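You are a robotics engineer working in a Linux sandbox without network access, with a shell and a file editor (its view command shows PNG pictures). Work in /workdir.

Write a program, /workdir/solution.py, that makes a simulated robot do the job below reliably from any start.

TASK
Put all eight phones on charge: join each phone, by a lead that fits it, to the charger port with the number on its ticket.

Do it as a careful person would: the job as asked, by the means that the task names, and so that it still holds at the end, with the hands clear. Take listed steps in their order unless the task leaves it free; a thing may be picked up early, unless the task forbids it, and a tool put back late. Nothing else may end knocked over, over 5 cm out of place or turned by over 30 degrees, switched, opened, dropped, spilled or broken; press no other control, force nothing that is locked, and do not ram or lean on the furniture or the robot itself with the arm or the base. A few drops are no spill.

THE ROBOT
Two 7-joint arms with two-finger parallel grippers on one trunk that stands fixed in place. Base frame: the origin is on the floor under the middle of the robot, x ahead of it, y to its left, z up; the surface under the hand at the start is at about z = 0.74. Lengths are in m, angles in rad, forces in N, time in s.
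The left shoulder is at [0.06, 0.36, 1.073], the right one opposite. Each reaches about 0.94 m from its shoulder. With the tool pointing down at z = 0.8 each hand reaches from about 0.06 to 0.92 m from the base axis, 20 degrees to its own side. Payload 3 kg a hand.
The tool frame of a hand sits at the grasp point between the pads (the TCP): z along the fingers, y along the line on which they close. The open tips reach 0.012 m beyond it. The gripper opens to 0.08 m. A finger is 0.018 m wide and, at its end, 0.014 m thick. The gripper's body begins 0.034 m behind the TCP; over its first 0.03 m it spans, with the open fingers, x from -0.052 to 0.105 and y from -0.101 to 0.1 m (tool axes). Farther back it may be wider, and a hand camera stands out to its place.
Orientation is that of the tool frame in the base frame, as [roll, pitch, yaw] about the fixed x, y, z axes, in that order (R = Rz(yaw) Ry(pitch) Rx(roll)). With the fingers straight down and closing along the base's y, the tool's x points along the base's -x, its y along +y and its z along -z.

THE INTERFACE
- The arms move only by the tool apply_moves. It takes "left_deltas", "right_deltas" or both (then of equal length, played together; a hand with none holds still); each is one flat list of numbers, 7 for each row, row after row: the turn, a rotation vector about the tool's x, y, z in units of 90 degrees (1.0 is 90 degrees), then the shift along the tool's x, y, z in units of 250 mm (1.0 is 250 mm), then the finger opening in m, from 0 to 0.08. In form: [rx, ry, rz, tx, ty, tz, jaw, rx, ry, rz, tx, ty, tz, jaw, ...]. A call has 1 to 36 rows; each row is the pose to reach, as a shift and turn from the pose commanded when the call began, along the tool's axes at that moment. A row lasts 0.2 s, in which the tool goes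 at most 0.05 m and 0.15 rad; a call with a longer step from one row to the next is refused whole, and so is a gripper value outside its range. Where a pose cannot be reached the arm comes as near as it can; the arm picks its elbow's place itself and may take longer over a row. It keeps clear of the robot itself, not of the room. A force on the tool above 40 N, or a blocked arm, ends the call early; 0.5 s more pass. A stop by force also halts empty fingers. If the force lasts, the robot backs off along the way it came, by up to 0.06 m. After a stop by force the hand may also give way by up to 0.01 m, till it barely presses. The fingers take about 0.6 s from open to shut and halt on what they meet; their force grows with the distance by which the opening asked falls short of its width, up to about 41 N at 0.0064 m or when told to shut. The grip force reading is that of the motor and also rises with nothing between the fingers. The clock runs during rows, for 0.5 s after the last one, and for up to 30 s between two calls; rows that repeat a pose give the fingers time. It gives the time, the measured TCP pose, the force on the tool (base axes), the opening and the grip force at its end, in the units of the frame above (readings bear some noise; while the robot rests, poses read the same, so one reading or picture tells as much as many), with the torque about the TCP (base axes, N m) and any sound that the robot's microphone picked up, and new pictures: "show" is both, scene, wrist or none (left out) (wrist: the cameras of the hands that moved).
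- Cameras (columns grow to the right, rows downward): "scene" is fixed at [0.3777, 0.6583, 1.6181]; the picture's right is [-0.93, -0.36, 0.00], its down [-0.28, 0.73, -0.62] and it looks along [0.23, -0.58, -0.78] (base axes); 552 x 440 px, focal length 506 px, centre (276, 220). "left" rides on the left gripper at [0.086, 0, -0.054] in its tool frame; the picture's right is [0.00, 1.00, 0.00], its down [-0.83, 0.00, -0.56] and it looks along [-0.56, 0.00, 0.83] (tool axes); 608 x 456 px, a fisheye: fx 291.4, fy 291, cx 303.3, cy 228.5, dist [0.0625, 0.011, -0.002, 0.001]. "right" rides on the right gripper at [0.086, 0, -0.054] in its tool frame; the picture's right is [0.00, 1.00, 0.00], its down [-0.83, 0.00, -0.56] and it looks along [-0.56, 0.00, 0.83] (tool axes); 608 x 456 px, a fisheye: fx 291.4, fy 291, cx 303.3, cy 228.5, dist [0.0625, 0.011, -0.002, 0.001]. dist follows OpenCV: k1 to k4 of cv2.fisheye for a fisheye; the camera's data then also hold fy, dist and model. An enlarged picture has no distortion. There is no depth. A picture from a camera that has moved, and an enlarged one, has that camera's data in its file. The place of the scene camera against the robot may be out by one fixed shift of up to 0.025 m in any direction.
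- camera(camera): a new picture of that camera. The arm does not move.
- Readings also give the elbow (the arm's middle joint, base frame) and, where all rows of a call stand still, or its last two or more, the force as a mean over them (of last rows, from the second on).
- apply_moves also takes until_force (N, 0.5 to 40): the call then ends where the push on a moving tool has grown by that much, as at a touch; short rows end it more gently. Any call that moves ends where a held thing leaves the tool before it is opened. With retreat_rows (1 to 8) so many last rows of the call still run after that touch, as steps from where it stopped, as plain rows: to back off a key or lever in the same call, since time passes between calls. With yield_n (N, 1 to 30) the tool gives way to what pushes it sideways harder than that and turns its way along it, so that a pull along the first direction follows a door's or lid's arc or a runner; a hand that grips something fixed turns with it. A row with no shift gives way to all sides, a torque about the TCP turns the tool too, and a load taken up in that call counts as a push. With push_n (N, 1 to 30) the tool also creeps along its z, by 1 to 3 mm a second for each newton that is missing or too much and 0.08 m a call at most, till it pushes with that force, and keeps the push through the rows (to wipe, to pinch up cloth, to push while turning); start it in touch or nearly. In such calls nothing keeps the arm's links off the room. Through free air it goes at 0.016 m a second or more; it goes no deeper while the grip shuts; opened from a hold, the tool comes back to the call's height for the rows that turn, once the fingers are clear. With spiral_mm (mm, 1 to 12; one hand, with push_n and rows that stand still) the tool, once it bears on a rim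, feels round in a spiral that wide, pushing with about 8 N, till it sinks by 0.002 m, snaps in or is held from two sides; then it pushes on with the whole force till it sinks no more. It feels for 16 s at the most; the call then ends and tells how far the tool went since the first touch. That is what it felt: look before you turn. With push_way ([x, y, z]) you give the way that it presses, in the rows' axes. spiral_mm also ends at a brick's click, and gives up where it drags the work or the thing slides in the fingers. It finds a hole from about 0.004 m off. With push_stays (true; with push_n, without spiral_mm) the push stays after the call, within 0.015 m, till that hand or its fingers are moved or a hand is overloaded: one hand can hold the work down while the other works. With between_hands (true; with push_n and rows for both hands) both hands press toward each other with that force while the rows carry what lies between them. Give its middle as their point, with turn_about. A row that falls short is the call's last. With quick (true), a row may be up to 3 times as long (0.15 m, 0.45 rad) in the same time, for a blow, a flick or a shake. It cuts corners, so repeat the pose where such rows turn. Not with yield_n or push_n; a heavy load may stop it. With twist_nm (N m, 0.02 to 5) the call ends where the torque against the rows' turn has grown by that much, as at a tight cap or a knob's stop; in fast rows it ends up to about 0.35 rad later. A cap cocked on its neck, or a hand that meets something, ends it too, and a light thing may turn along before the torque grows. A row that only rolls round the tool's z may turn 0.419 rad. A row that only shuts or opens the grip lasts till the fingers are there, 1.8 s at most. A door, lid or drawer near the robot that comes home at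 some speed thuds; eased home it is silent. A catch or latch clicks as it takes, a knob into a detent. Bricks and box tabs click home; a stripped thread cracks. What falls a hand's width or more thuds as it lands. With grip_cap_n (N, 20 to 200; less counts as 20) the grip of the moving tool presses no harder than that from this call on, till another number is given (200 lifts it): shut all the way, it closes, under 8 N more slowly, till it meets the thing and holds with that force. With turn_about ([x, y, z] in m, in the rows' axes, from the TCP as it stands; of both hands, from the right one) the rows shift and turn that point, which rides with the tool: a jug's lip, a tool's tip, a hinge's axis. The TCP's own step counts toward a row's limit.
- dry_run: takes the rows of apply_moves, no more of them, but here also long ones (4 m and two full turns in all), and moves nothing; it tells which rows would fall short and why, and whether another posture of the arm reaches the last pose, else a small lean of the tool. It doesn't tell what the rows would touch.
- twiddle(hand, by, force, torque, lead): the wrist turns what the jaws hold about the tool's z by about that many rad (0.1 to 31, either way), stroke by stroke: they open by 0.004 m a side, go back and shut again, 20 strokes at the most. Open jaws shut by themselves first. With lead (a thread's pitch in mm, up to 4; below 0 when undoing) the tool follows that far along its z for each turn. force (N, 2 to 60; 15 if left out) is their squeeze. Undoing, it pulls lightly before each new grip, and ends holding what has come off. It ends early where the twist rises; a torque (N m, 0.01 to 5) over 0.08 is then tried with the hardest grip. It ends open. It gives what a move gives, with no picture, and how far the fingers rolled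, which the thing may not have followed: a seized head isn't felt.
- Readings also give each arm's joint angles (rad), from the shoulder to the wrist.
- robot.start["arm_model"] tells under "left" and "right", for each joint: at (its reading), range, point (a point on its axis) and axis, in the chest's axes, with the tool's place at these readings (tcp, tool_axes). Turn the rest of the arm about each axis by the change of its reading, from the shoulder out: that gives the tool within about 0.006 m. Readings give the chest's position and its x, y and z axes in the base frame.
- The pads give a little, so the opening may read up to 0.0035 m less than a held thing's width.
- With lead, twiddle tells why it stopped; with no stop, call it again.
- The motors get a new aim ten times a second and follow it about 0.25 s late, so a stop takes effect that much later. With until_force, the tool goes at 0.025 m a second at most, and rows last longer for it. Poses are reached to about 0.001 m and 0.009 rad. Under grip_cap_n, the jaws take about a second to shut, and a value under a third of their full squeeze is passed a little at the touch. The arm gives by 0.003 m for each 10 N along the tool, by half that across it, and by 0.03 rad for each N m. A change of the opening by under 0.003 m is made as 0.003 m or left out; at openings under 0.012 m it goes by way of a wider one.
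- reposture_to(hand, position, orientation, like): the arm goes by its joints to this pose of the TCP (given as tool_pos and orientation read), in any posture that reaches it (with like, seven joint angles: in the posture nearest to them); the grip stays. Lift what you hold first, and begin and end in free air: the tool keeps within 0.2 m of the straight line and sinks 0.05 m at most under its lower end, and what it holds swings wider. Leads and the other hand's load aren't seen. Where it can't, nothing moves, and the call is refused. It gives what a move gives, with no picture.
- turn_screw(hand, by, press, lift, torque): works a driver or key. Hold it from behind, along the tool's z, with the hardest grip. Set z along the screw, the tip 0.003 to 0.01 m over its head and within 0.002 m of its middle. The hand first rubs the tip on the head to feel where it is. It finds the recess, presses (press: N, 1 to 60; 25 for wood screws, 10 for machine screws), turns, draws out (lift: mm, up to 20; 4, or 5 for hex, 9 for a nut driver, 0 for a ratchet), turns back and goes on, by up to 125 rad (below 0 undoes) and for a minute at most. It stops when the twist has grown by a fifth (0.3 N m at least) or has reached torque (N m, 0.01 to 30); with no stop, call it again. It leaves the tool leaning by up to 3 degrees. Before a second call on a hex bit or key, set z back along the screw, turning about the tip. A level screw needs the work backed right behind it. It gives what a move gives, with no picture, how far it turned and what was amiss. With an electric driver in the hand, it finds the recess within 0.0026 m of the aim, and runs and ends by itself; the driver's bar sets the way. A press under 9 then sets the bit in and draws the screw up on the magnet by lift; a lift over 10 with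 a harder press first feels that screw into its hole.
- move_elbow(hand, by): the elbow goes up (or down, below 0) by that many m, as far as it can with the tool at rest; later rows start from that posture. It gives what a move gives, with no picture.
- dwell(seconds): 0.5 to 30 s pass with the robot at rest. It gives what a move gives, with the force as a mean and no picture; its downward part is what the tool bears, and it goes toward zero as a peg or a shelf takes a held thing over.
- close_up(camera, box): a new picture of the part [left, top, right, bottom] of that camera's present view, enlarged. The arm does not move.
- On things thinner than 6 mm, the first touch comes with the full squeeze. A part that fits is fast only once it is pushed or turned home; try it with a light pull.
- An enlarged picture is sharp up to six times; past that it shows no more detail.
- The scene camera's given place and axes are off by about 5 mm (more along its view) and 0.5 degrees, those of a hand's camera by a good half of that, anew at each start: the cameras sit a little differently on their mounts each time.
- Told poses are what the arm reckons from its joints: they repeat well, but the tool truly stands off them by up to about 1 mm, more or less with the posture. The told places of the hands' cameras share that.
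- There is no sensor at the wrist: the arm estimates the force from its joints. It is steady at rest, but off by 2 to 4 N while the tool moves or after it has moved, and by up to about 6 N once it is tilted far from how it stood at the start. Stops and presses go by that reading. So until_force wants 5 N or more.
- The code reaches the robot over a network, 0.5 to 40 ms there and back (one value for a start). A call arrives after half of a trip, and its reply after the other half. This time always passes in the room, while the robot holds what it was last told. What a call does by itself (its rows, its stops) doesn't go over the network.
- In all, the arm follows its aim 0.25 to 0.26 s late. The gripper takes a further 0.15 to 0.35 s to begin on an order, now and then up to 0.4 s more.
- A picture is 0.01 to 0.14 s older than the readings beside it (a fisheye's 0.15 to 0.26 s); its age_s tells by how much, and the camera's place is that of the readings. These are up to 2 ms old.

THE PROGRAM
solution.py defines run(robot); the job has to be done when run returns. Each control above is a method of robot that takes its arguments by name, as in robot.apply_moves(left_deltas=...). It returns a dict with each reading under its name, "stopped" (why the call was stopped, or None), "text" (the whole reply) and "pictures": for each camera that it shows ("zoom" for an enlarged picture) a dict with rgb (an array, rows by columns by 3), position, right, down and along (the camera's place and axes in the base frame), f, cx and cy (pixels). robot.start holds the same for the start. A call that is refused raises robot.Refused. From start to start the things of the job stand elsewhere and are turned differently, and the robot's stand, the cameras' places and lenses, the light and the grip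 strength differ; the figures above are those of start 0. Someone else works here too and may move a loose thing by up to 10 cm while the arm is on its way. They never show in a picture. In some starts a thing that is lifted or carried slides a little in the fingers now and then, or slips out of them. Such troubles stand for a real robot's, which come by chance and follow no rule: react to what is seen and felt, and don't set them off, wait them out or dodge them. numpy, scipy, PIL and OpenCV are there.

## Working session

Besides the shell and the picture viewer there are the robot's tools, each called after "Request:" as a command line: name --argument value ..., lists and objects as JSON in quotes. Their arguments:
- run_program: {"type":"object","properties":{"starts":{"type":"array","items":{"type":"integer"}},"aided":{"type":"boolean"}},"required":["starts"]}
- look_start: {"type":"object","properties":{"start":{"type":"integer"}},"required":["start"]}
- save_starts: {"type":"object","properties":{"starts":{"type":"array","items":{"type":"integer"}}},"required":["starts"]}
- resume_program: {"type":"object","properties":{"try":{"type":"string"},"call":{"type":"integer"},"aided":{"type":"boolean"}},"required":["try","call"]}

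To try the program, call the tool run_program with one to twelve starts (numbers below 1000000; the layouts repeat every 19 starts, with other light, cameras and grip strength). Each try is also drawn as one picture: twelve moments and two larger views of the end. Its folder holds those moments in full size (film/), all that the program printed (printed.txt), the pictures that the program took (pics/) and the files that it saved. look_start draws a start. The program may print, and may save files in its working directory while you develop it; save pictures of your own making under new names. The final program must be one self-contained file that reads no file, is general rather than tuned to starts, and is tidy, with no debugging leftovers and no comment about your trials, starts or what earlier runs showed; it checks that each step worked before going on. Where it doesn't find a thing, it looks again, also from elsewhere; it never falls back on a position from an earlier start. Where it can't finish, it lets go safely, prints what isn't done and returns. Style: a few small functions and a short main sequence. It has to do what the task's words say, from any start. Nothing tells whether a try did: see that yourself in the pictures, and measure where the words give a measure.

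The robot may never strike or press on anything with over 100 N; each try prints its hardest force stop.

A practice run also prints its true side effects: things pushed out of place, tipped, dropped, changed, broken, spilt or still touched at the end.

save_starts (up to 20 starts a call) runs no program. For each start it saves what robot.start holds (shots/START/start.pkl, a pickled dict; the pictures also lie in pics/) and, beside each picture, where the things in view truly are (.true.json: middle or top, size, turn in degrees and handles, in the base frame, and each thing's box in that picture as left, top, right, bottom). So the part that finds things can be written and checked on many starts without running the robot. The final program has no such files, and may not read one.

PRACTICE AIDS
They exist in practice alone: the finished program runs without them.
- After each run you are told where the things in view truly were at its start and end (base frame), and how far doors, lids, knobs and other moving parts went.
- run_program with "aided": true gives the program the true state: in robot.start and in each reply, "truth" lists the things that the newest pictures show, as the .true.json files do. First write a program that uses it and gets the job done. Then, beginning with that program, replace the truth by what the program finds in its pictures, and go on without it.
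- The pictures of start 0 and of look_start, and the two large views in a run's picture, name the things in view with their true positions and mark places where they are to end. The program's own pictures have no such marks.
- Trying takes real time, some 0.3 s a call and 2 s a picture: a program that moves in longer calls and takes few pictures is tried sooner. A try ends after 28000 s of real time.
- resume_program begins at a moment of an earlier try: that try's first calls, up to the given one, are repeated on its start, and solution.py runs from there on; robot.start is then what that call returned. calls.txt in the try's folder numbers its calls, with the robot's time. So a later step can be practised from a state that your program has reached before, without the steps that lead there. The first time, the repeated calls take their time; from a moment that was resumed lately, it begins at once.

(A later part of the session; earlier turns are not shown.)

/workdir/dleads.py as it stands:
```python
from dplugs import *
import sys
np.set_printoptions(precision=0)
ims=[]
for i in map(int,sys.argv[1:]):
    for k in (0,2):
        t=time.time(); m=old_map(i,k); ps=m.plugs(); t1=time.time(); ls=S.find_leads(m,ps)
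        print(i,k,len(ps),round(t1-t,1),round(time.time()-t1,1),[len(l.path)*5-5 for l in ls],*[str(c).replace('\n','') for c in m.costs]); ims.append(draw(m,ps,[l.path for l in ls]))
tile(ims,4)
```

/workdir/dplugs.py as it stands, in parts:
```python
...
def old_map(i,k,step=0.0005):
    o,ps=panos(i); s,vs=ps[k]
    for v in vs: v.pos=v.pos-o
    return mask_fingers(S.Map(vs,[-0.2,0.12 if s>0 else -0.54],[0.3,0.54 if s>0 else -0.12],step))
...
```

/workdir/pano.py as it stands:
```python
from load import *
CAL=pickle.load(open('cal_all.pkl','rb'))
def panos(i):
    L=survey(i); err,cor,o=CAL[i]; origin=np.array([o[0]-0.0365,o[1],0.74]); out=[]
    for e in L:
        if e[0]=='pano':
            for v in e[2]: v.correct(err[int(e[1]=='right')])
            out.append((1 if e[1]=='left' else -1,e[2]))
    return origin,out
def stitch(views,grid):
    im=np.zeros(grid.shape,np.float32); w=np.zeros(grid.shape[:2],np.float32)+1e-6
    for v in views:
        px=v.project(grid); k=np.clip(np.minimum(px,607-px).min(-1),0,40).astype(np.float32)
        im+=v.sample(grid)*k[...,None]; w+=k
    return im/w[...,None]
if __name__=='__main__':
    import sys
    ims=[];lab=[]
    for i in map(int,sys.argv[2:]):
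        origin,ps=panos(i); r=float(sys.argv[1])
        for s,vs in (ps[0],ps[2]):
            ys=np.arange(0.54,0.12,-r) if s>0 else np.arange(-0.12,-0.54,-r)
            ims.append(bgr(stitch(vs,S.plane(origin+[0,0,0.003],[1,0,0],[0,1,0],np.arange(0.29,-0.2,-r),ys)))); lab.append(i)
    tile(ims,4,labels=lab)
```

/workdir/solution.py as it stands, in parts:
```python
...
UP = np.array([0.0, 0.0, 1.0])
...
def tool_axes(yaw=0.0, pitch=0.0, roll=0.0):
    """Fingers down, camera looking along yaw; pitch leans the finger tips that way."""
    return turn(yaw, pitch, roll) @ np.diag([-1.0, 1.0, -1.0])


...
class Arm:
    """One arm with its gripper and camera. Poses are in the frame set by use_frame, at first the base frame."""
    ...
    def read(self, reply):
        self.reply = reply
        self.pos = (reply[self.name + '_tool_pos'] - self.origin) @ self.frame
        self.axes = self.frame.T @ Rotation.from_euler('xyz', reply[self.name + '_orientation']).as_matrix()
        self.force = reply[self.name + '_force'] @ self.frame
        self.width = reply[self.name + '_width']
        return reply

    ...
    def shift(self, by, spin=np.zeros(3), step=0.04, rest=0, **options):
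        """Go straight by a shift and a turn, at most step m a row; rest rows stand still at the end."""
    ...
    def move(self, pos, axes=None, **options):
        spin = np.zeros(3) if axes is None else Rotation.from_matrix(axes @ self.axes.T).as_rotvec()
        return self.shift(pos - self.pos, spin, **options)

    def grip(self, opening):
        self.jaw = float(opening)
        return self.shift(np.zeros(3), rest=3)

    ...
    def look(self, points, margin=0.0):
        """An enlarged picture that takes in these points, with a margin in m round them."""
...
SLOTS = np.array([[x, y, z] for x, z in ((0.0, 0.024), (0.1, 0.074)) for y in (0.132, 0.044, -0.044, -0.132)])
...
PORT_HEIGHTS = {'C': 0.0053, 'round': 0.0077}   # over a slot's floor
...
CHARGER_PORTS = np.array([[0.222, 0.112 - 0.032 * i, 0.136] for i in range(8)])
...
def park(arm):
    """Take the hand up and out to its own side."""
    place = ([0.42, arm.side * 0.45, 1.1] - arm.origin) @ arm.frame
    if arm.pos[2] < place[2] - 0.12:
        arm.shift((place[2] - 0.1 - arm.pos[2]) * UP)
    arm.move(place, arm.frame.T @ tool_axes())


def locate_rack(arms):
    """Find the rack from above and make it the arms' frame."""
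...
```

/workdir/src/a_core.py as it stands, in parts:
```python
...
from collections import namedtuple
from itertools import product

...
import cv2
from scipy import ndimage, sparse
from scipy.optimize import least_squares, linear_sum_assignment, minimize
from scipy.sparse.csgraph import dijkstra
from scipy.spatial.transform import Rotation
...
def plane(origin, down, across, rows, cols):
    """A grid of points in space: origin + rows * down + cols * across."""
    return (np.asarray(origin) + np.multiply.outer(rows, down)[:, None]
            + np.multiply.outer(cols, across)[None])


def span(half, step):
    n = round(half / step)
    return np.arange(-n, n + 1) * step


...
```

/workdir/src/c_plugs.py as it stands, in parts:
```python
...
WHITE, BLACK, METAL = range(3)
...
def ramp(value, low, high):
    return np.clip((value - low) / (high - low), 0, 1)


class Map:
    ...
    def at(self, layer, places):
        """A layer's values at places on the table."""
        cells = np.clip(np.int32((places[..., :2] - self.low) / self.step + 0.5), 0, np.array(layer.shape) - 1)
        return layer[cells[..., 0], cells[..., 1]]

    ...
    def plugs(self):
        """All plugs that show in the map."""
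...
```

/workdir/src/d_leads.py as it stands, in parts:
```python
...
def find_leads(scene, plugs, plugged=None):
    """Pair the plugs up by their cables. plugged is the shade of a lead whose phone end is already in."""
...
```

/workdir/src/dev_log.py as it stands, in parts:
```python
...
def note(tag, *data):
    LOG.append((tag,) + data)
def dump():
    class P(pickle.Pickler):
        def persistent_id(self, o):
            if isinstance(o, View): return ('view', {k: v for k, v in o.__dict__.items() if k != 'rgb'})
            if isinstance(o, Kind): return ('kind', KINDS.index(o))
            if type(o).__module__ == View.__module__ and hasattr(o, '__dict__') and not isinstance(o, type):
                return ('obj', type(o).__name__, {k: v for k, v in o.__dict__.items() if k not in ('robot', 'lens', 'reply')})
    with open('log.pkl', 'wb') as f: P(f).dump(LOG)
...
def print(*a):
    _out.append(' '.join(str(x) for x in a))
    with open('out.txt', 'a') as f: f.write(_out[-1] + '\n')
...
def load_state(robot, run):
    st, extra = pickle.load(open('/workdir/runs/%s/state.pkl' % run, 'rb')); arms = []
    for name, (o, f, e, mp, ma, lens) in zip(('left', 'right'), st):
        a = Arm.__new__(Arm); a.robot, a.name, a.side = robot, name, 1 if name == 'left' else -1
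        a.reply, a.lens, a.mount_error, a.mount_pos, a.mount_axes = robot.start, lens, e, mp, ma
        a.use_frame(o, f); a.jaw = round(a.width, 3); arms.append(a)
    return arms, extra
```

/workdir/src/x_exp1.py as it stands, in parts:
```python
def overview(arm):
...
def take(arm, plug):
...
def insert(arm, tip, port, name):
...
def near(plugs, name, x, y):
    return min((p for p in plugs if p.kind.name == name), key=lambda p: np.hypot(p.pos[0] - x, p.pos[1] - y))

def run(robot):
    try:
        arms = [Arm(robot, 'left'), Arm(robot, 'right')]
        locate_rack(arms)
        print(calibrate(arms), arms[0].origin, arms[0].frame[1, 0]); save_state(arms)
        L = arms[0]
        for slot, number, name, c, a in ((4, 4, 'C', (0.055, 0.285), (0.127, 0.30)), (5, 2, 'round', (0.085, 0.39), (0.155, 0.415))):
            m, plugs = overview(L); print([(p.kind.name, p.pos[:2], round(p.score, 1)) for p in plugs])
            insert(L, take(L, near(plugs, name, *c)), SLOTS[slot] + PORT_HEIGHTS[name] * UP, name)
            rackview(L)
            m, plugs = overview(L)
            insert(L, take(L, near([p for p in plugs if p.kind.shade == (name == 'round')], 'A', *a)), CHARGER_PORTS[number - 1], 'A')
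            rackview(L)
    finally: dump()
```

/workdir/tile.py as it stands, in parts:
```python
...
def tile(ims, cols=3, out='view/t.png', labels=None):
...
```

View /workdir/view/t.png

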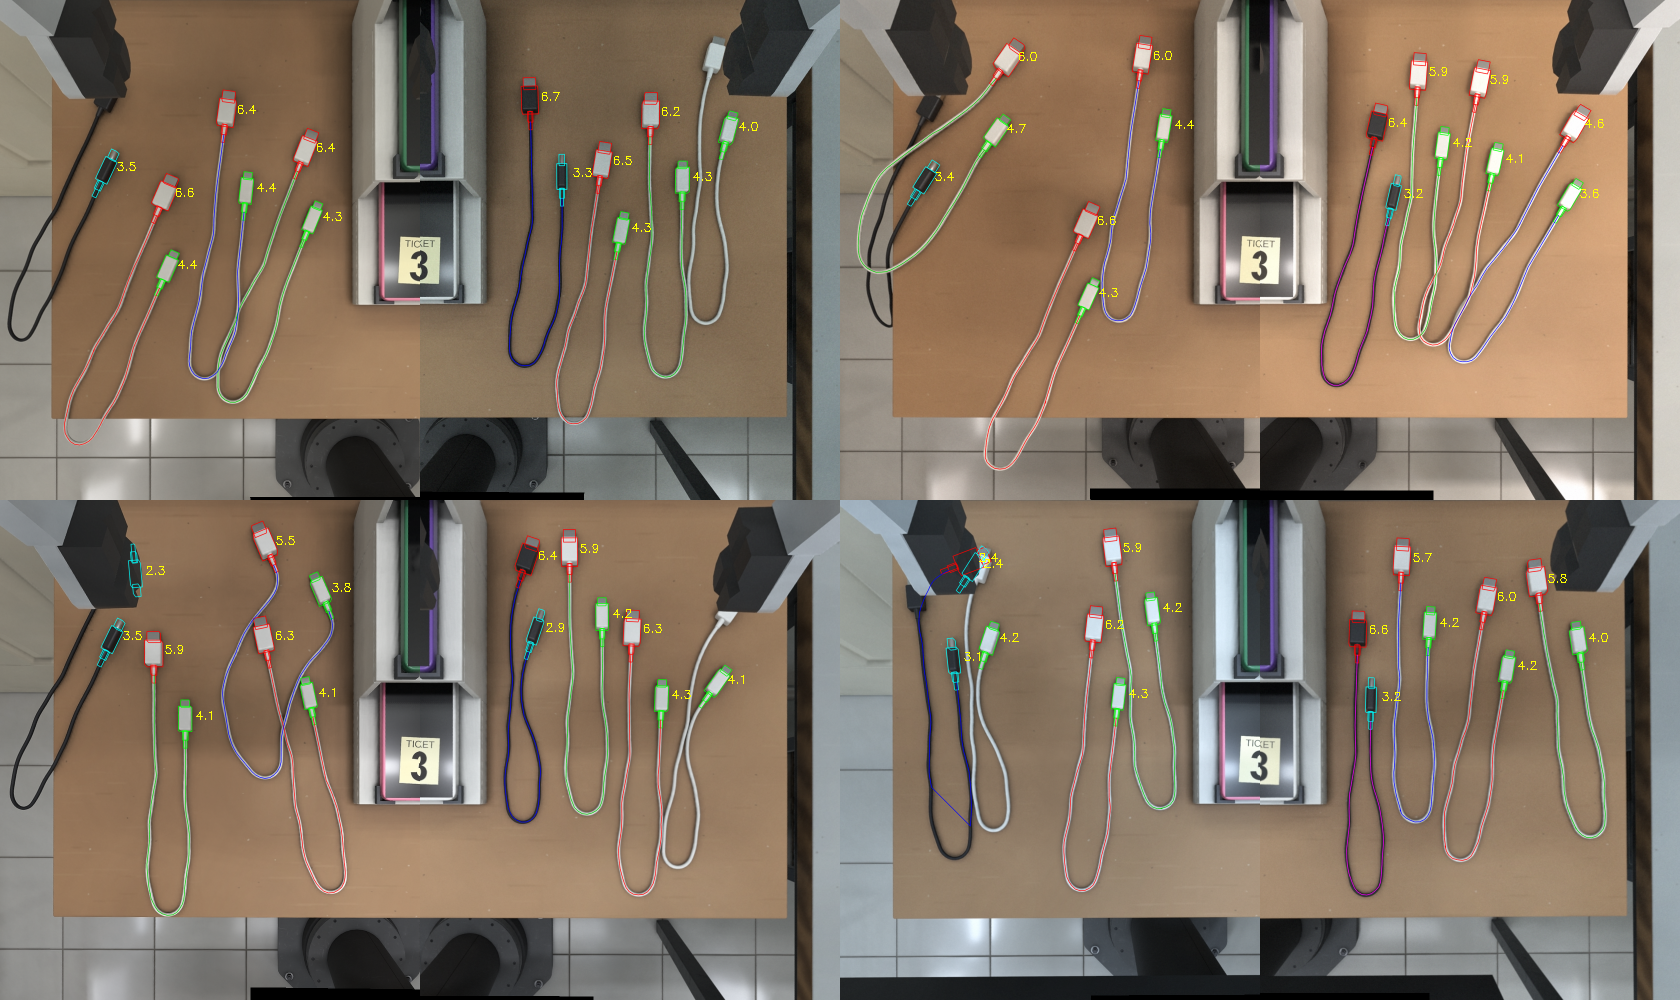

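```bash
cd /workdir && cat >> src/d_leads.py <<'E'


def spine(lead, step=0.0005):
    """Closely spaced points along a lead, through the bodies of its plugs."""
    first, last = ([(plug.pos + 0.009 * plug.axes[:, 0])[:2]] if plug else [] for plug in lead.plugs)
    path = np.vstack([*first, lead.path, *last])
    reach = np.r_[0, np.cumsum(np.linalg.norm(np.diff(path, axis=0), axis=1))]
    return np.column_stack([np.interp(np.arange(0, reach[-1], step), reach, part) for part in path.T])


def burdens(scene, leads):
    """How often each lead passes under another: the lower cable's sheen is broken at a crossing."""
    spines, breaks = [spine(lead) for lead in leads], []
    for lead, points in zip(leads, spines):
        ahead = np.gradient(ndimage.gaussian_filter1d(points, 4, axis=0, mode='nearest'), axis=0)
        aside = ahead[:, ::-1] * [1, -1] / np.linalg.norm(ahead, axis=1, keepdims=True)
        sheen = np.log([scene.at(scene.light, points + aside * by) for by in span(0.0005, 0.0005)])
        sheen = sheen.max(0) if lead.plugs[0].kind.shade == WHITE else -sheen.min(0)
        breaks.append(ndimage.grey_closing(sheen, 60) - sheen)
    under = np.zeros(len(leads))
    scene.marks = []
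    for i, j in combinations(range(len(leads)), 2):
        gaps, nearest = cKDTree(spines[j]).query(spines[i])
        for (zone,) in ndimage.find_objects(ndimage.label(gaps < 0.004)[0]):
            if gaps[zone].min() < 0.001:
                mine, other = breaks[i][zone].max(), breaks[j][nearest[zone].min():nearest[zone].max() + 1].max()
                mine, other = breaks[i][zone].mean(), breaks[j][max(nearest[zone].min() - 6, 0):nearest[zone].max() + 7].mean()
                zone = slice(max(zone.start - 4, 0), zone.stop + 4)
                middle = zone.start + gaps[zone].argmin(); half = (zone.stop - zone.start) // 2
                mine, other = breaks[i][zone].max(), breaks[j][max(nearest[middle] - half, 0):nearest[middle] + half + 1].max()
                share = ramp(np.log((mine + 0.01) / (other + 0.01)), -0.5, 0.5)
                under[[i, j]] += share, 1 - share
                scene.marks.append((spines[i][middle], i, j, mine, other, spines[i][zone], spines[j][max(nearest[middle] - half, 0):nearest[middle] + half + 1]))
    return under
E
sed -i 's/^from itertools import product/from itertools import combinations, product/; s/^from scipy.sparse.csgraph import dijkstra/from scipy.spatial import cKDTree/; s/^from scipy import ndimage, sparse/from scipy import ndimage/' src/a_core.py
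cat > dover.py <<'E'
from dplugs import *
import sys
np.set_printoptions(precision=1)
ims=[];lab=[]
for i in map(int,sys.argv[1:]):
    for k in (0,2):
        m=old_map(i,k); ps=m.plugs(); ls=S.find_leads(m,ps); u=S.burdens(m,ls); print(i,k,u)
        for c,a,b,mine,other,za,zb in m.marks:
            if ls[a].plugs[0].kind.shade!=ls[b].plugs[0].kind.shade: continue
            g=S.plane([*c,0],[1,0,0],[0,1,0],S.span(0.015,0.0002),S.span(0.015,0.0002))
            im=bgr(np.dstack([S.ndimage.map_coordinates(m.rgb[...,ch],((g[...,:2]-m.low)/m.step).transpose(2,0,1),order=1) for ch in range(3)]))
            z=za if mine<other else zb
            for q in (z[0],z[-1]): cv2.circle(im,tuple(np.int32((q-c+0.015)[::-1]/0.0002)),2,(0,0,255),-1)
            ims.append(im); lab.append('%d.%d %.2f %.2f'%(i,k,min(mine,other),max(mine,other)))
tile(ims,11,labels=lab)
E
python dover.py 0 1 2 3 4 5 6 7 8 9 10 12 13 14 15 16 17 18 | tr '\n' ';'
```

```text
0 0 [0. 0. 0. 1.];0 2 [1. 0. 2.];1 0 [1. 1. 1. 0.];1 2 [0. 0. 0.];2 0 [3. 3. 3. 0.];2 2 [0. 1. 2. 0.];3 0 [0. 0. 0.];3 2 [2. 0. 1.];4 0 [3. 0. 0.];4 2 [0. 2. 1.];5 0 [0. 1. 0.];5 2 [0. 0. 0. 1.];6 0 [1. 1. 1. 0.];6 2 [0. 0. 0. 0.];7 0 [0. 1. 1.];7 2 [2. 0. 2. 0.];8 0 [0. 1. 1.];8 2 [0. 0. 0.];9 0 [0. 0. 0.];9 2 [1. 1. 1. 0.];10 0 [1. 0. 0.];10 2 [0. 0. 0.];12 0 [0. 0. 1. 0.];12 2 [0. 0. 0. 0.];13 0 [0. 2. 1. 4.];13 2 [1. 0. 0. 1.];14 0 [0. 0. 0.];14 2 [0. 0.];15 0 [0. 0. 0.];15 2 [3. 0. 0.];16 0 [1. 0. 0. 0.];16 2 [0. 0. 2.];17 0 [0. 0. 0. 0.];17 2 [2. 0. 3. 0.];18 0 [2.1 1.9 0.  0. ];18 2 [0. 0. 0. 1.];
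```

View /workdir/view/t.png

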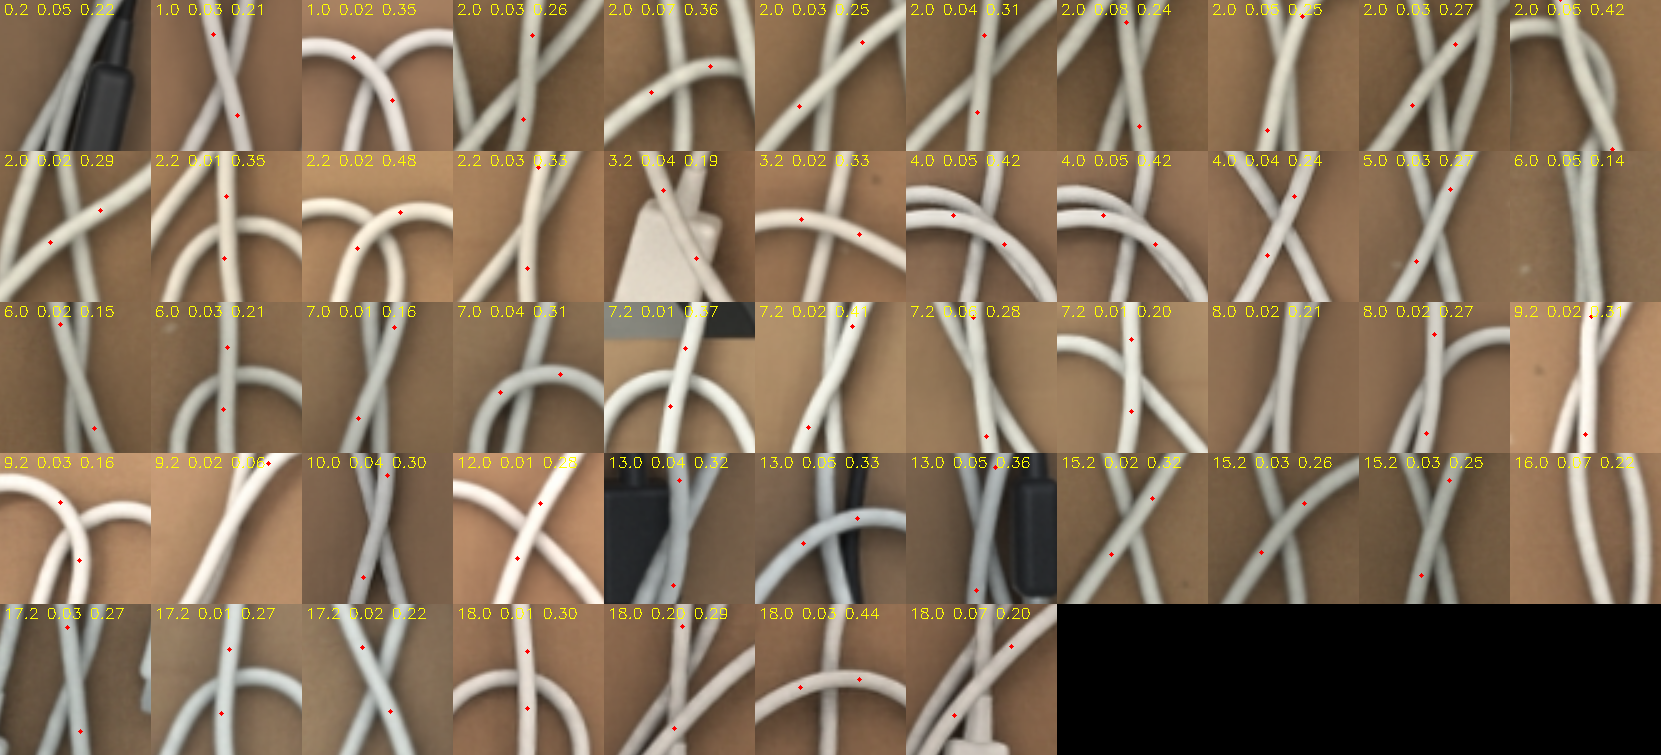

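```bash
cd /workdir && cat > /tmp/a.py <<'E'
import sys; sys.path.insert(0,'/workdir')
from dplugs import *
ims=[]
for i,k,y in ((1,0,0.30),(2,0,0.36),(6,0,0.30),(9,2,-0.30)):
    m=old_map(i,k,0.0004); ps=m.plugs(); ls=S.find_leads(m,ps); u=S.burdens(m,ls)
    im=bgr(m.rgb)
    for n,l in enumerate(ls):
        for q in l.path[::3]: cv2.circle(im,tuple(np.int32((q-m.low)[::-1]/m.step)),1,[(0,0,255),(0,200,0),(255,0,0),(255,0,255)][n],-1)
    c=int((y-m.low[1])/m.step)
    ims.append(im[230:1150,max(c-215,0):c+215][::-1,::-1])
tile(ims,4)
E
python /tmp/a.py
```

```text
(no output)
```

View /workdir/view/t.png

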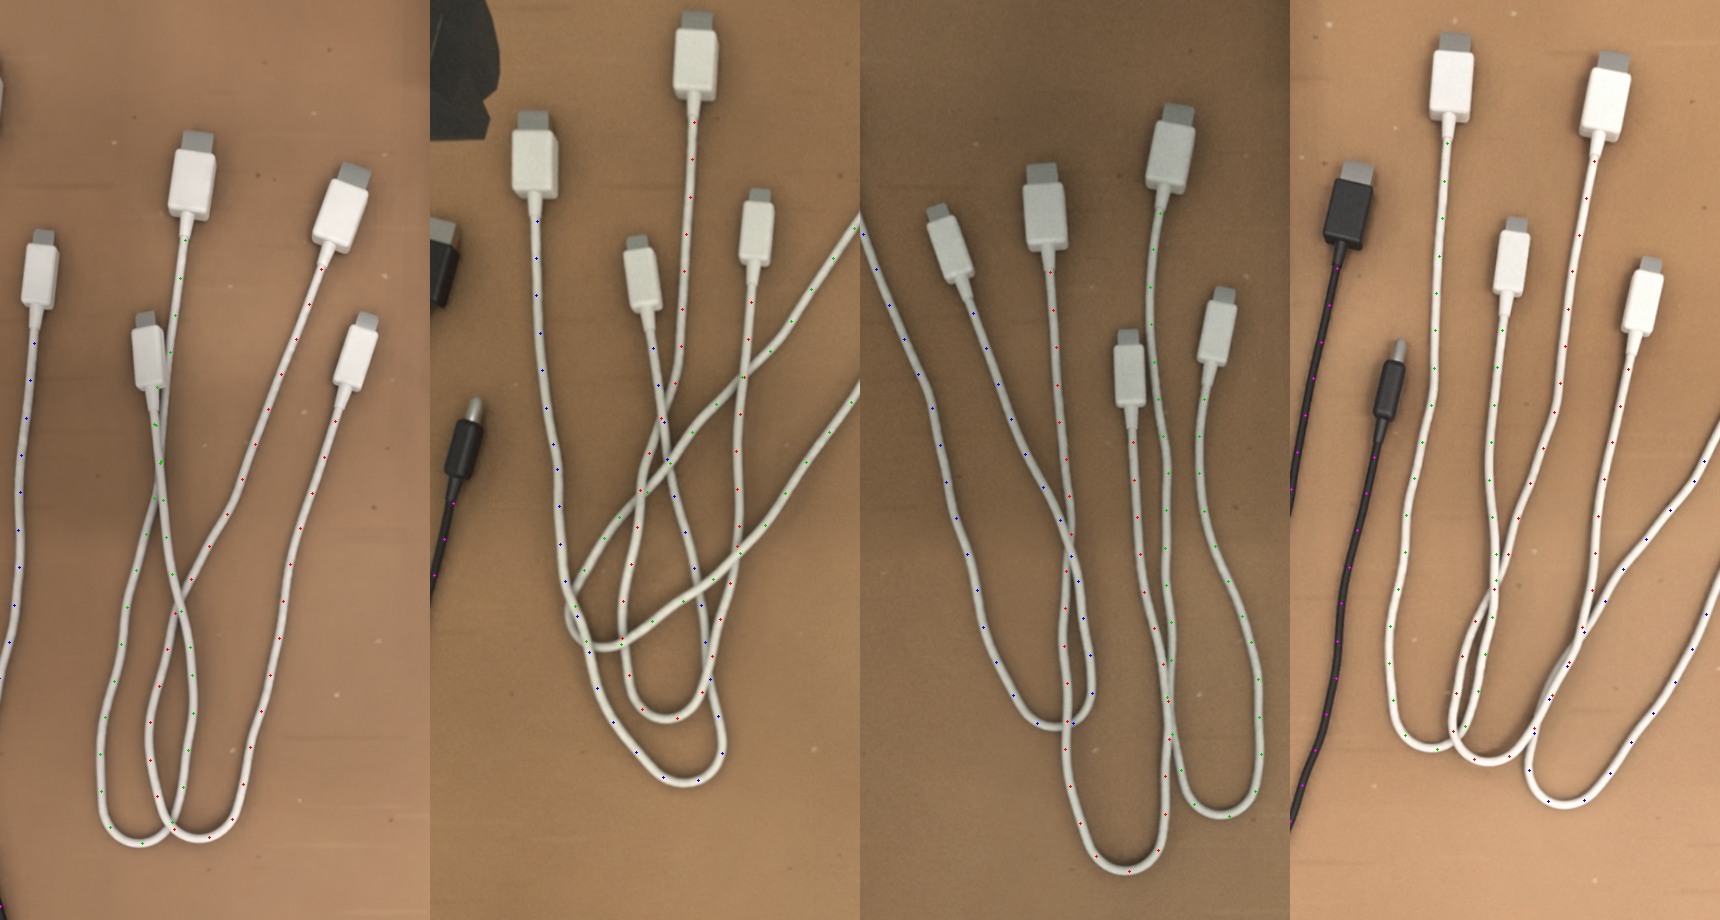

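```bash
cd /workdir
python - <<'E'
s=open('/workdir/src/x_exp1.py').read()
s=s[:s.index("def run(robot)")]
open('/workdir/src/x_help.py','w').write(s)
E
cat > src/x_exp3.py <<'E'

def trial(arm, tip, port, pitch, dy, dz, yaw=0):
    axes = tool_axes(yaw, pitch)
    at = port + [0, dy, dz] - axes @ tip
    arm.move(at - [0.008, 0, 0], axes, step=0.02, rest=2)
    r = arm.move(at + [0.003, 0, 0], axes, until_force=6, step=0.005); x0 = (arm.pos - at)[0]
    t = r['time']
    r = arm.shift(np.zeros(3), rest=1, push_n=26, push_way=(arm.axes.T @ [1, 0, 0]).tolist(), spiral_mm=5)
    print('pitch', round(np.degrees(pitch)), dy, dz, yaw, 'touch %.4f' % x0, (r['stopped'] or '')[29:70], arm.pos - at, round(r['time'] - t, 1), [l for l in r['text'].split('\n') if 'heard' in l], arm.width)
    r = arm.shift([-0.02, 0, 0], step=0.003, until_force=4); f1 = arm.force; s1 = bool(r['stopped'])
    r = arm.shift([-0.02, 0, 0], step=0.003)
    print('   pull', s1, f1, r['stopped'], [l for l in r['text'].split('\n') if 'heard' in l], arm.pos - at)
    note('hand', arm.look(arm.pos + arm.axes @ tip * 0.3, 0.025))

def run(robot):
    try:
        arms, _ = load_state(robot, '009_start0'); L, R = arms
        m, plugs = overview(L)
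        tip = take(L, near(plugs, 'C', 0.055, 0.285)); port = SLOTS[0] + PORT_HEIGHTS['C'] * UP
        L.move(np.array([-0.04, 0.132, 0.1]), tool_axes())
        for pitch, dy, dz in ((0, 0, 0), (0, 0.003, 0.002), (5, 0, 0), (-5, 0, 0), (10, 0, 0), (-10, 0, 0), (15, 0, 0), (-15, 0, 0)):
            trial(L, tip, port, np.radians(pitch), dy, dz)
        L.move(np.array([-0.04, 0.132, 0.1]), tool_axes()); L.move(np.array([-0.04, 0.24, 0.1])); L.move(np.array([-0.04, 0.24, 0.014])); L.grip(0.03); L.shift(0.1 * UP)
        m, plugs = overview(L)
        tip = take(L, near([p for p in plugs if p.kind.shade == 0], 'A', 0.127, 0.30)); port = CHARGER_PORTS[2]
        L.shift(0.12 * UP); L.move(np.array([0.16, 0.048, 0.17]), tool_axes())
        for pitch, dy, dz in ((0, 0, 0), (0, 0.003, 0.002), (5, 0, 0), (-5, 0, 0), (10, 0, 0), (-10, 0, 0), (15, 0, 0)):
            trial(L, tip, port, np.radians(pitch), dy, dz)
    finally: dump()
E
cat src/[a-d]_*.py src/dev_log.py src/x_help.py src/x_exp3.py > solution.py; python -c "import solution"
```

```text
(no output)
```

Request:
resume_program --try "009_start0" --call 31

```text
start 0: the program ran to its end; ended at 319 s after 124 calls; force stops 1, the hardest at 158 N; side effects: cs lead3 a is still touched; picture: runs/011_start0/film.png
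truly, at the start (base frame, m): short white lead middle [0.493, 0.303, 0.742]; white usb a plug middle [0.651, 0.277, 0.744], turned -104.0 degrees; white usb c plug middle [0.578, 0.262, 0.743], turned -104.0 degrees; short white lead middle [0.606, -0.263, 0.743]; white usb a plug middle [0.757, -0.306, 0.744], turned -107.0 degrees; white usb c plug middle [0.684, -0.316, 0.743], turned -107.0 degrees; short black lead middle [0.517, 0.392, 0.742]; black usb a plug middle [0.677, 0.391, 0.744], turned -95.0 degrees; black round plug middle [0.609, 0.365, 0.745], turned -95.0 degrees; short white lead middle [0.598, -0.329, 0.742]; white usb a plug middle [0.75, -0.38, 0.744], turned -113.0 degrees; white usb c plug middle [0.676, -0.383, 0.743], turned -113.0 degrees; short white lead middle [0.629, 0.41, 0.743]; white usb a plug middle [0.777, 0.359, 0.744], turned -109.0 degrees; white usb c plug middle [0.704, 0.351, 0.743], turned -109.0 degrees; short black lead middle [0.481, -0.249, 0.742]
truly, at the end (base frame, m): short white lead middle [0.574, 0.158, 0.781]; white usb a plug middle [0.689, 0.023, 0.871], turned -90.0 degrees; white usb c plug middle [0.493, 0.211, 0.745], turned -104.0 degrees; short white lead middle [0.606, -0.263, 0.743]; white usb a plug middle [0.757, -0.306, 0.744], turned -107.0 degrees; white usb c plug middle [0.684, -0.316, 0.743], turned -107.0 degrees; short black lead middle [0.517, 0.392, 0.742]; black usb a plug middle [0.677, 0.391, 0.744], turned -95.0 degrees; black round plug middle [0.609, 0.365, 0.745], turned -95.0 degrees; short white lead middle [0.598, -0.329, 0.742]; white usb a plug middle [0.75, -0.38, 0.744], turned -113.0 degrees; white usb c plug middle [0.676, -0.383, 0.743], turned -113.0 degrees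; short white lead middle [0.629, 0.41, 0.743]; white usb a plug middle [0.777, 0.359, 0.744], turned -109.0 degrees; white usb c plug middle [0.704, 0.351, 0.743], turned -109.0 degrees; short black lead middle [0.481, -0.249, 0.742]
```

```bash
cd /workdir && cut -c1-220 runs/011*/out.txt
```

```text
close C [-0.0011  0.0004  0.    ] -0.002596457391554008 4.412621974945068
grip stopped in row 2 (left hand): the force on the tool changed by as much as was asked; the commanded pose now lies on the row's line, as far along as the tool got [ 0.0001 -0.0011  0.015 ] 0.0107 [-0.0018 -0.9     3.3
pitch 0 0 0 0 touch -0.0016  it sank and bears again, or is held from [ 0.0075 -0.0006  0.0006] 3.7 ['heard: snap'] 0.0107
   pull True [-0.2002 -0.0996  0.2   ] None ['heard: pop'] [-0.0138 -0.0007  0.0007]
pitch 0 0.003 0.002 0 touch 0.0008  it sank and bears again, or is held from [ 0.0095 -0.004  -0.0018] 7.6 ['heard: snap'] 0.0107
   pull True [ 0.1004  0.1998 -1.2   ] None ['heard: pop'] [-0.011  -0.0038 -0.0019]
pitch 5 0 0 0 touch 0.0026  it sank and bears again, or is held from [ 0.0096 -0.0004  0.0004] 4.8 ['heard: snap'] 0.0107
   pull True [ 0.4996 -0.201  -0.8   ] None ['heard: pop'] [-0.0107 -0.0007  0.    ]
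pitch -5 0 0 0 touch 0.0031  it sank and bears again, or is held from [ 0.0098 -0.0013  0.0019] 12.4 ['heard: snap'] 0.0107
   pull True [-0.0998  0.1002 -0.7   ] None [] [-0.0109 -0.0025  0.003 ]
pitch 10 0 0 0 touch -0.0016  [ 0.0793 -0.0011  0.0039] 12.5 [] 0.0107
   pull True [-0.3012 -0.5994 -2.2   ] None [] [ 0.0462 -0.0007  0.0036]
pitch -10 0 0 0 touch 0.0031  it sank and bears again, or is held from [ 0.0072 -0.0014  0.0008] 10.1 [] 0.0107
   pull True [ 1.2994 -0.3026 -0.8   ] None [] [-0.0142 -0.0015  0.0006]
pitch 15 0 0 0 touch 0.0025  [ 0.0056 -0.0045  0.0045] 17.1 [] 0.0107
   pull False [ 1.502  0.997 -0.9  ] None [] [-0.0337 -0.005   0.0055]
pitch -15 0 0 0 touch -0.0076  [-0.0043 -0.0027  0.0015] 17.1 [] 0.0107
   pull False [2.9006 0.2943 0.8   ] None [] [-0.0412 -0.0022  0.0018]
close A [-0.002 -0.     0.   ] 0.002330671847141641 6.606579303741455
grip stopped in row 2 (left hand): the force on the tool changed by as much as was asked; the commanded pose now lies on the row's line, as far along as the tool got [ 0.0005 -0.0009  0.0155] 0.0148 [ 1.2996 -0.2026 -0.6
pitch 0 0 0 0 touch 0.0012  it sank and bears again, or is held from [ 0.0087 -0.0015  0.0004] 4.3 ['heard: snap'] 0.0148
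   pull True [-0.1     0.0002 -0.8   ] None ['heard: pop'] [-0.0116 -0.0017  0.0002]
pitch 0 0.003 0.002 0 touch -0.0006  it sank and bears again, or is held from [ 0.0085 -0.0044 -0.0009] 7.8 ['heard: snap'] 0.0148
   pull True [-0.5992  0.4012  0.3   ] None ['heard: pop'] [-0.0118 -0.0044 -0.0011]
pitch 5 0 0 0 touch -0.0005  it sank and bears again, or is held from [ 0.009  -0.0012  0.0014] 5.1 ['heard: snap'] 0.0148
   pull True [-0.3004 -0.1994 -0.7   ] None ['heard: pop'] [-0.0111 -0.0016  0.001 ]
pitch -5 0 0 0 touch -0.0003  it sank and bears again, or is held from [ 0.0044 -0.0021  0.0006] 14.5 [] 0.0148
   pull True [-0.7998  0.1016 -0.3   ] None [] [-0.0154 -0.0028  0.    ]
pitch 10 0 0 0 touch 0.0013  it sank and bears again, or is held from [ 0.0097 -0.0017  0.0029] 11.2 ['heard: snap'] 0.0148
   pull True [ 0.5998 -0.1012  1.4   ] None ['heard: pop'] [-0.0102 -0.0021  0.0022]
pitch -10 0 0 0 touch 0.0012  it sank and bears again, or is held from [ 0.0046 -0.0011  0.0021] 12.5 [] 0.0148
   pull True [-2.2004 -0.1957  1.3   ] None [] [-0.0153 -0.0011  0.0014]
pitch 15 0 0 0 touch 0.0002  it sank and bears again, or is held from [ 0.0028 -0.0009  0.0014] 8.7 [] 0.0148
   pull False [ 0.6004  0.1988 -0.6   ] None [] [-0.0363 -0.0009  0.0007]
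```

```bash
cd /workdir
cat > src/x_exp4.py <<'E'

def run(robot):
    try:
        arms = [Arm(robot, 'left'), Arm(robot, 'right')]
        locate_rack(arms)
        L, R = arms
        park(L)
        for a in arms:
            a.jaw = 0
            a.move(np.array([0.25, a.side * 0.33, 0.2]), tool_axes(0, 0.8), step=0.03)
            r = a.shift([0.16, 0, 0], until_force=8)
            print(a.origin, a.pos, r['stopped'], a.force)
            a.shift([-0.1, 0, 0])
    finally: dump()
E
cat src/[a-d]_*.py src/dev_log.py src/x_help.py src/x_exp4.py > solution.py; python -c "import solution"
```

```text
(no output)
```

Request:
run_program --starts '[2,14]'

```text
start 2: the program ran to its end; ended at 23 s after 10 calls; force stops 0; side effects: none; picture: runs/012_start2/film.png
truly, at the start (base frame, m): short white lead middle [0.449, 0.317, 0.744]; white usb a plug middle [0.608, 0.315, 0.744], turned -93.0 degrees; white usb c plug middle [0.539, 0.29, 0.744], turned -95.0 degrees; short white lead middle [0.396, -0.32, 0.743]; white usb a plug middle [0.556, -0.298, 0.744], turned -83.0 degrees; white usb c plug middle [0.487, -0.333, 0.743], turned -88.0 degrees; short black lead middle [0.368, 0.449, 0.742]; black usb a plug middle [0.525, 0.42, 0.744], turned -105.0 degrees; black round plug middle [0.454, 0.406, 0.745], turned -105.0 degrees; short white lead middle [0.469, -0.333, 0.742]; white usb a plug middle [0.628, -0.305, 0.744], turned -85.0 degrees; white usb c plug middle [0.559, -0.345, 0.743], turned -82.0 degrees; short white lead middle [0.419, 0.343, 0.744]; white usb a plug middle [0.568, 0.379, 0.744], turned -90.0 degrees; white usb c plug middle [0.52, 0.335, 0.745], turned -81.0 degrees; short black lead middle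 [0.403, -0.238, 0.742]
truly, at the end (base frame, m): short white lead middle [0.449, 0.317, 0.744]; white usb a plug middle [0.608, 0.315, 0.744], turned -93.0 degrees; white usb c plug middle [0.539, 0.29, 0.744], turned -95.0 degrees; short white lead middle [0.396, -0.32, 0.743]; white usb a plug middle [0.556, -0.298, 0.744], turned -83.0 degrees; white usb c plug middle [0.487, -0.333, 0.743], turned -88.0 degrees; short black lead middle [0.368, 0.449, 0.742]; black usb a plug middle [0.525, 0.42, 0.744], turned -105.0 degrees; black round plug middle [0.454, 0.406, 0.745], turned -105.0 degrees; short white lead middle [0.469, -0.333, 0.742]; white usb a plug middle [0.628, -0.305, 0.744], turned -85.0 degrees; white usb c plug middle [0.559, -0.345, 0.743], turned -82.0 degrees; short white lead middle [0.419, 0.343, 0.744]; white usb a plug middle [0.568, 0.379, 0.744], turned -90.0 degrees; white usb c plug middle [0.52, 0.335, 0.745], turned -81.0 degrees; short black lead middle [0.403, -0.238, 0.742]

start 14: the program ran to its end; ended at 23 s after 10 calls; force stops 0; side effects: none; picture: runs/012_start14/film.png
truly, at the start (base frame, m): short white lead middle [0.6, 0.245, 0.742]; white usb a plug middle [0.76, 0.254, 0.744], turned -97.0 degrees; white usb c plug middle [0.69, 0.231, 0.743], turned -97.0 degrees; short white lead middle [0.532, -0.378, 0.742]; white usb a plug middle [0.689, -0.349, 0.744], turned -85.0 degrees; white usb c plug middle [0.626, -0.387, 0.743], turned -85.0 degrees; short black lead middle [0.556, 0.39, 0.742]; black usb a plug middle [0.713, 0.359, 0.744], turned -106.0 degrees; black round plug middle [0.641, 0.346, 0.745], turned -106.0 degrees; short white lead middle [0.531, -0.419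, 0.742]; white usb a plug middle [0.69, -0.399, 0.744], turned -97.0 degrees; white usb c plug middle [0.62, -0.423, 0.743], turned -97.0 degrees; short white lead middle [0.542, 0.335, 0.742]; white usb a plug middle [0.693, 0.282, 0.744], turned -114.0 degrees; white usb c plug middle [0.619, 0.28, 0.743], turned -114.0 degrees; short black lead middle [0.462, -0.311, 0.741]
truly, at the end (base frame, m): short white lead middle [0.6, 0.245, 0.742]; white usb a plug middle [0.76, 0.254, 0.744], turned -97.0 degrees; white usb c plug middle [0.69, 0.231, 0.743], turned -97.0 degrees; short white lead middle [0.532, -0.378, 0.742]; white usb a plug middle [0.689, -0.349, 0.744], turned -85.0 degrees; white usb c plug middle [0.626, -0.387, 0.743], turned -85.0 degrees; short black lead middle [0.556, 0.39, 0.742]; black usb a plug middle [0.713, 0.359, 0.744], turned -106.0 degrees; black round plug middle [0.641, 0.346, 0.745], turned -106.0 degrees; short white lead middle [0.531, -0.419, 0.742]; white usb a plug middle [0.69, -0.399, 0.744], turned -97.0 degrees; white usb c plug middle [0.62, -0.423, 0.743], turned -97.0 degrees; short white lead middle [0.542, 0.335, 0.742]; white usb a plug middle [0.693, 0.282, 0.744], turned -114.0 degrees; white usb c plug middle [0.619, 0.28, 0.743], turned -114.0 degrees; short black lead middle [0.462, -0.311, 0.741]
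```

```bash
cd /workdir && cut -c1-220 runs/012*/out.txt
```

```text
[ 0.5208 -0.0726  0.74  ] [0.314  0.3311 0.2005] stopped in row 3 (left hand): the force on the tool changed by as much as was asked; the commanded pose now lies on the row's line, as far along as the tool got [-2.4 -3.9
[ 0.5208 -0.0726  0.74  ] [ 0.3142 -0.3307  0.2002] stopped in row 3 (right hand): the force on the tool changed by as much as was asked; the commanded pose now lies on the row's line, as far along as the tool got [-2.  
[ 0.3724 -0.0224  0.74  ] [0.3126 0.33   0.1993] stopped in row 3 (left hand): the force on the tool changed by as much as was asked; the commanded pose now lies on the row's line, as far along as the tool got [-1.8 -0.2
[ 0.3724 -0.0224  0.74  ] [ 0.3126 -0.3297  0.1994] stopped in row 3 (right hand): the force on the tool changed by as much as was asked; the commanded pose now lies on the row's line, as far along as the tool got [-1.8 
```

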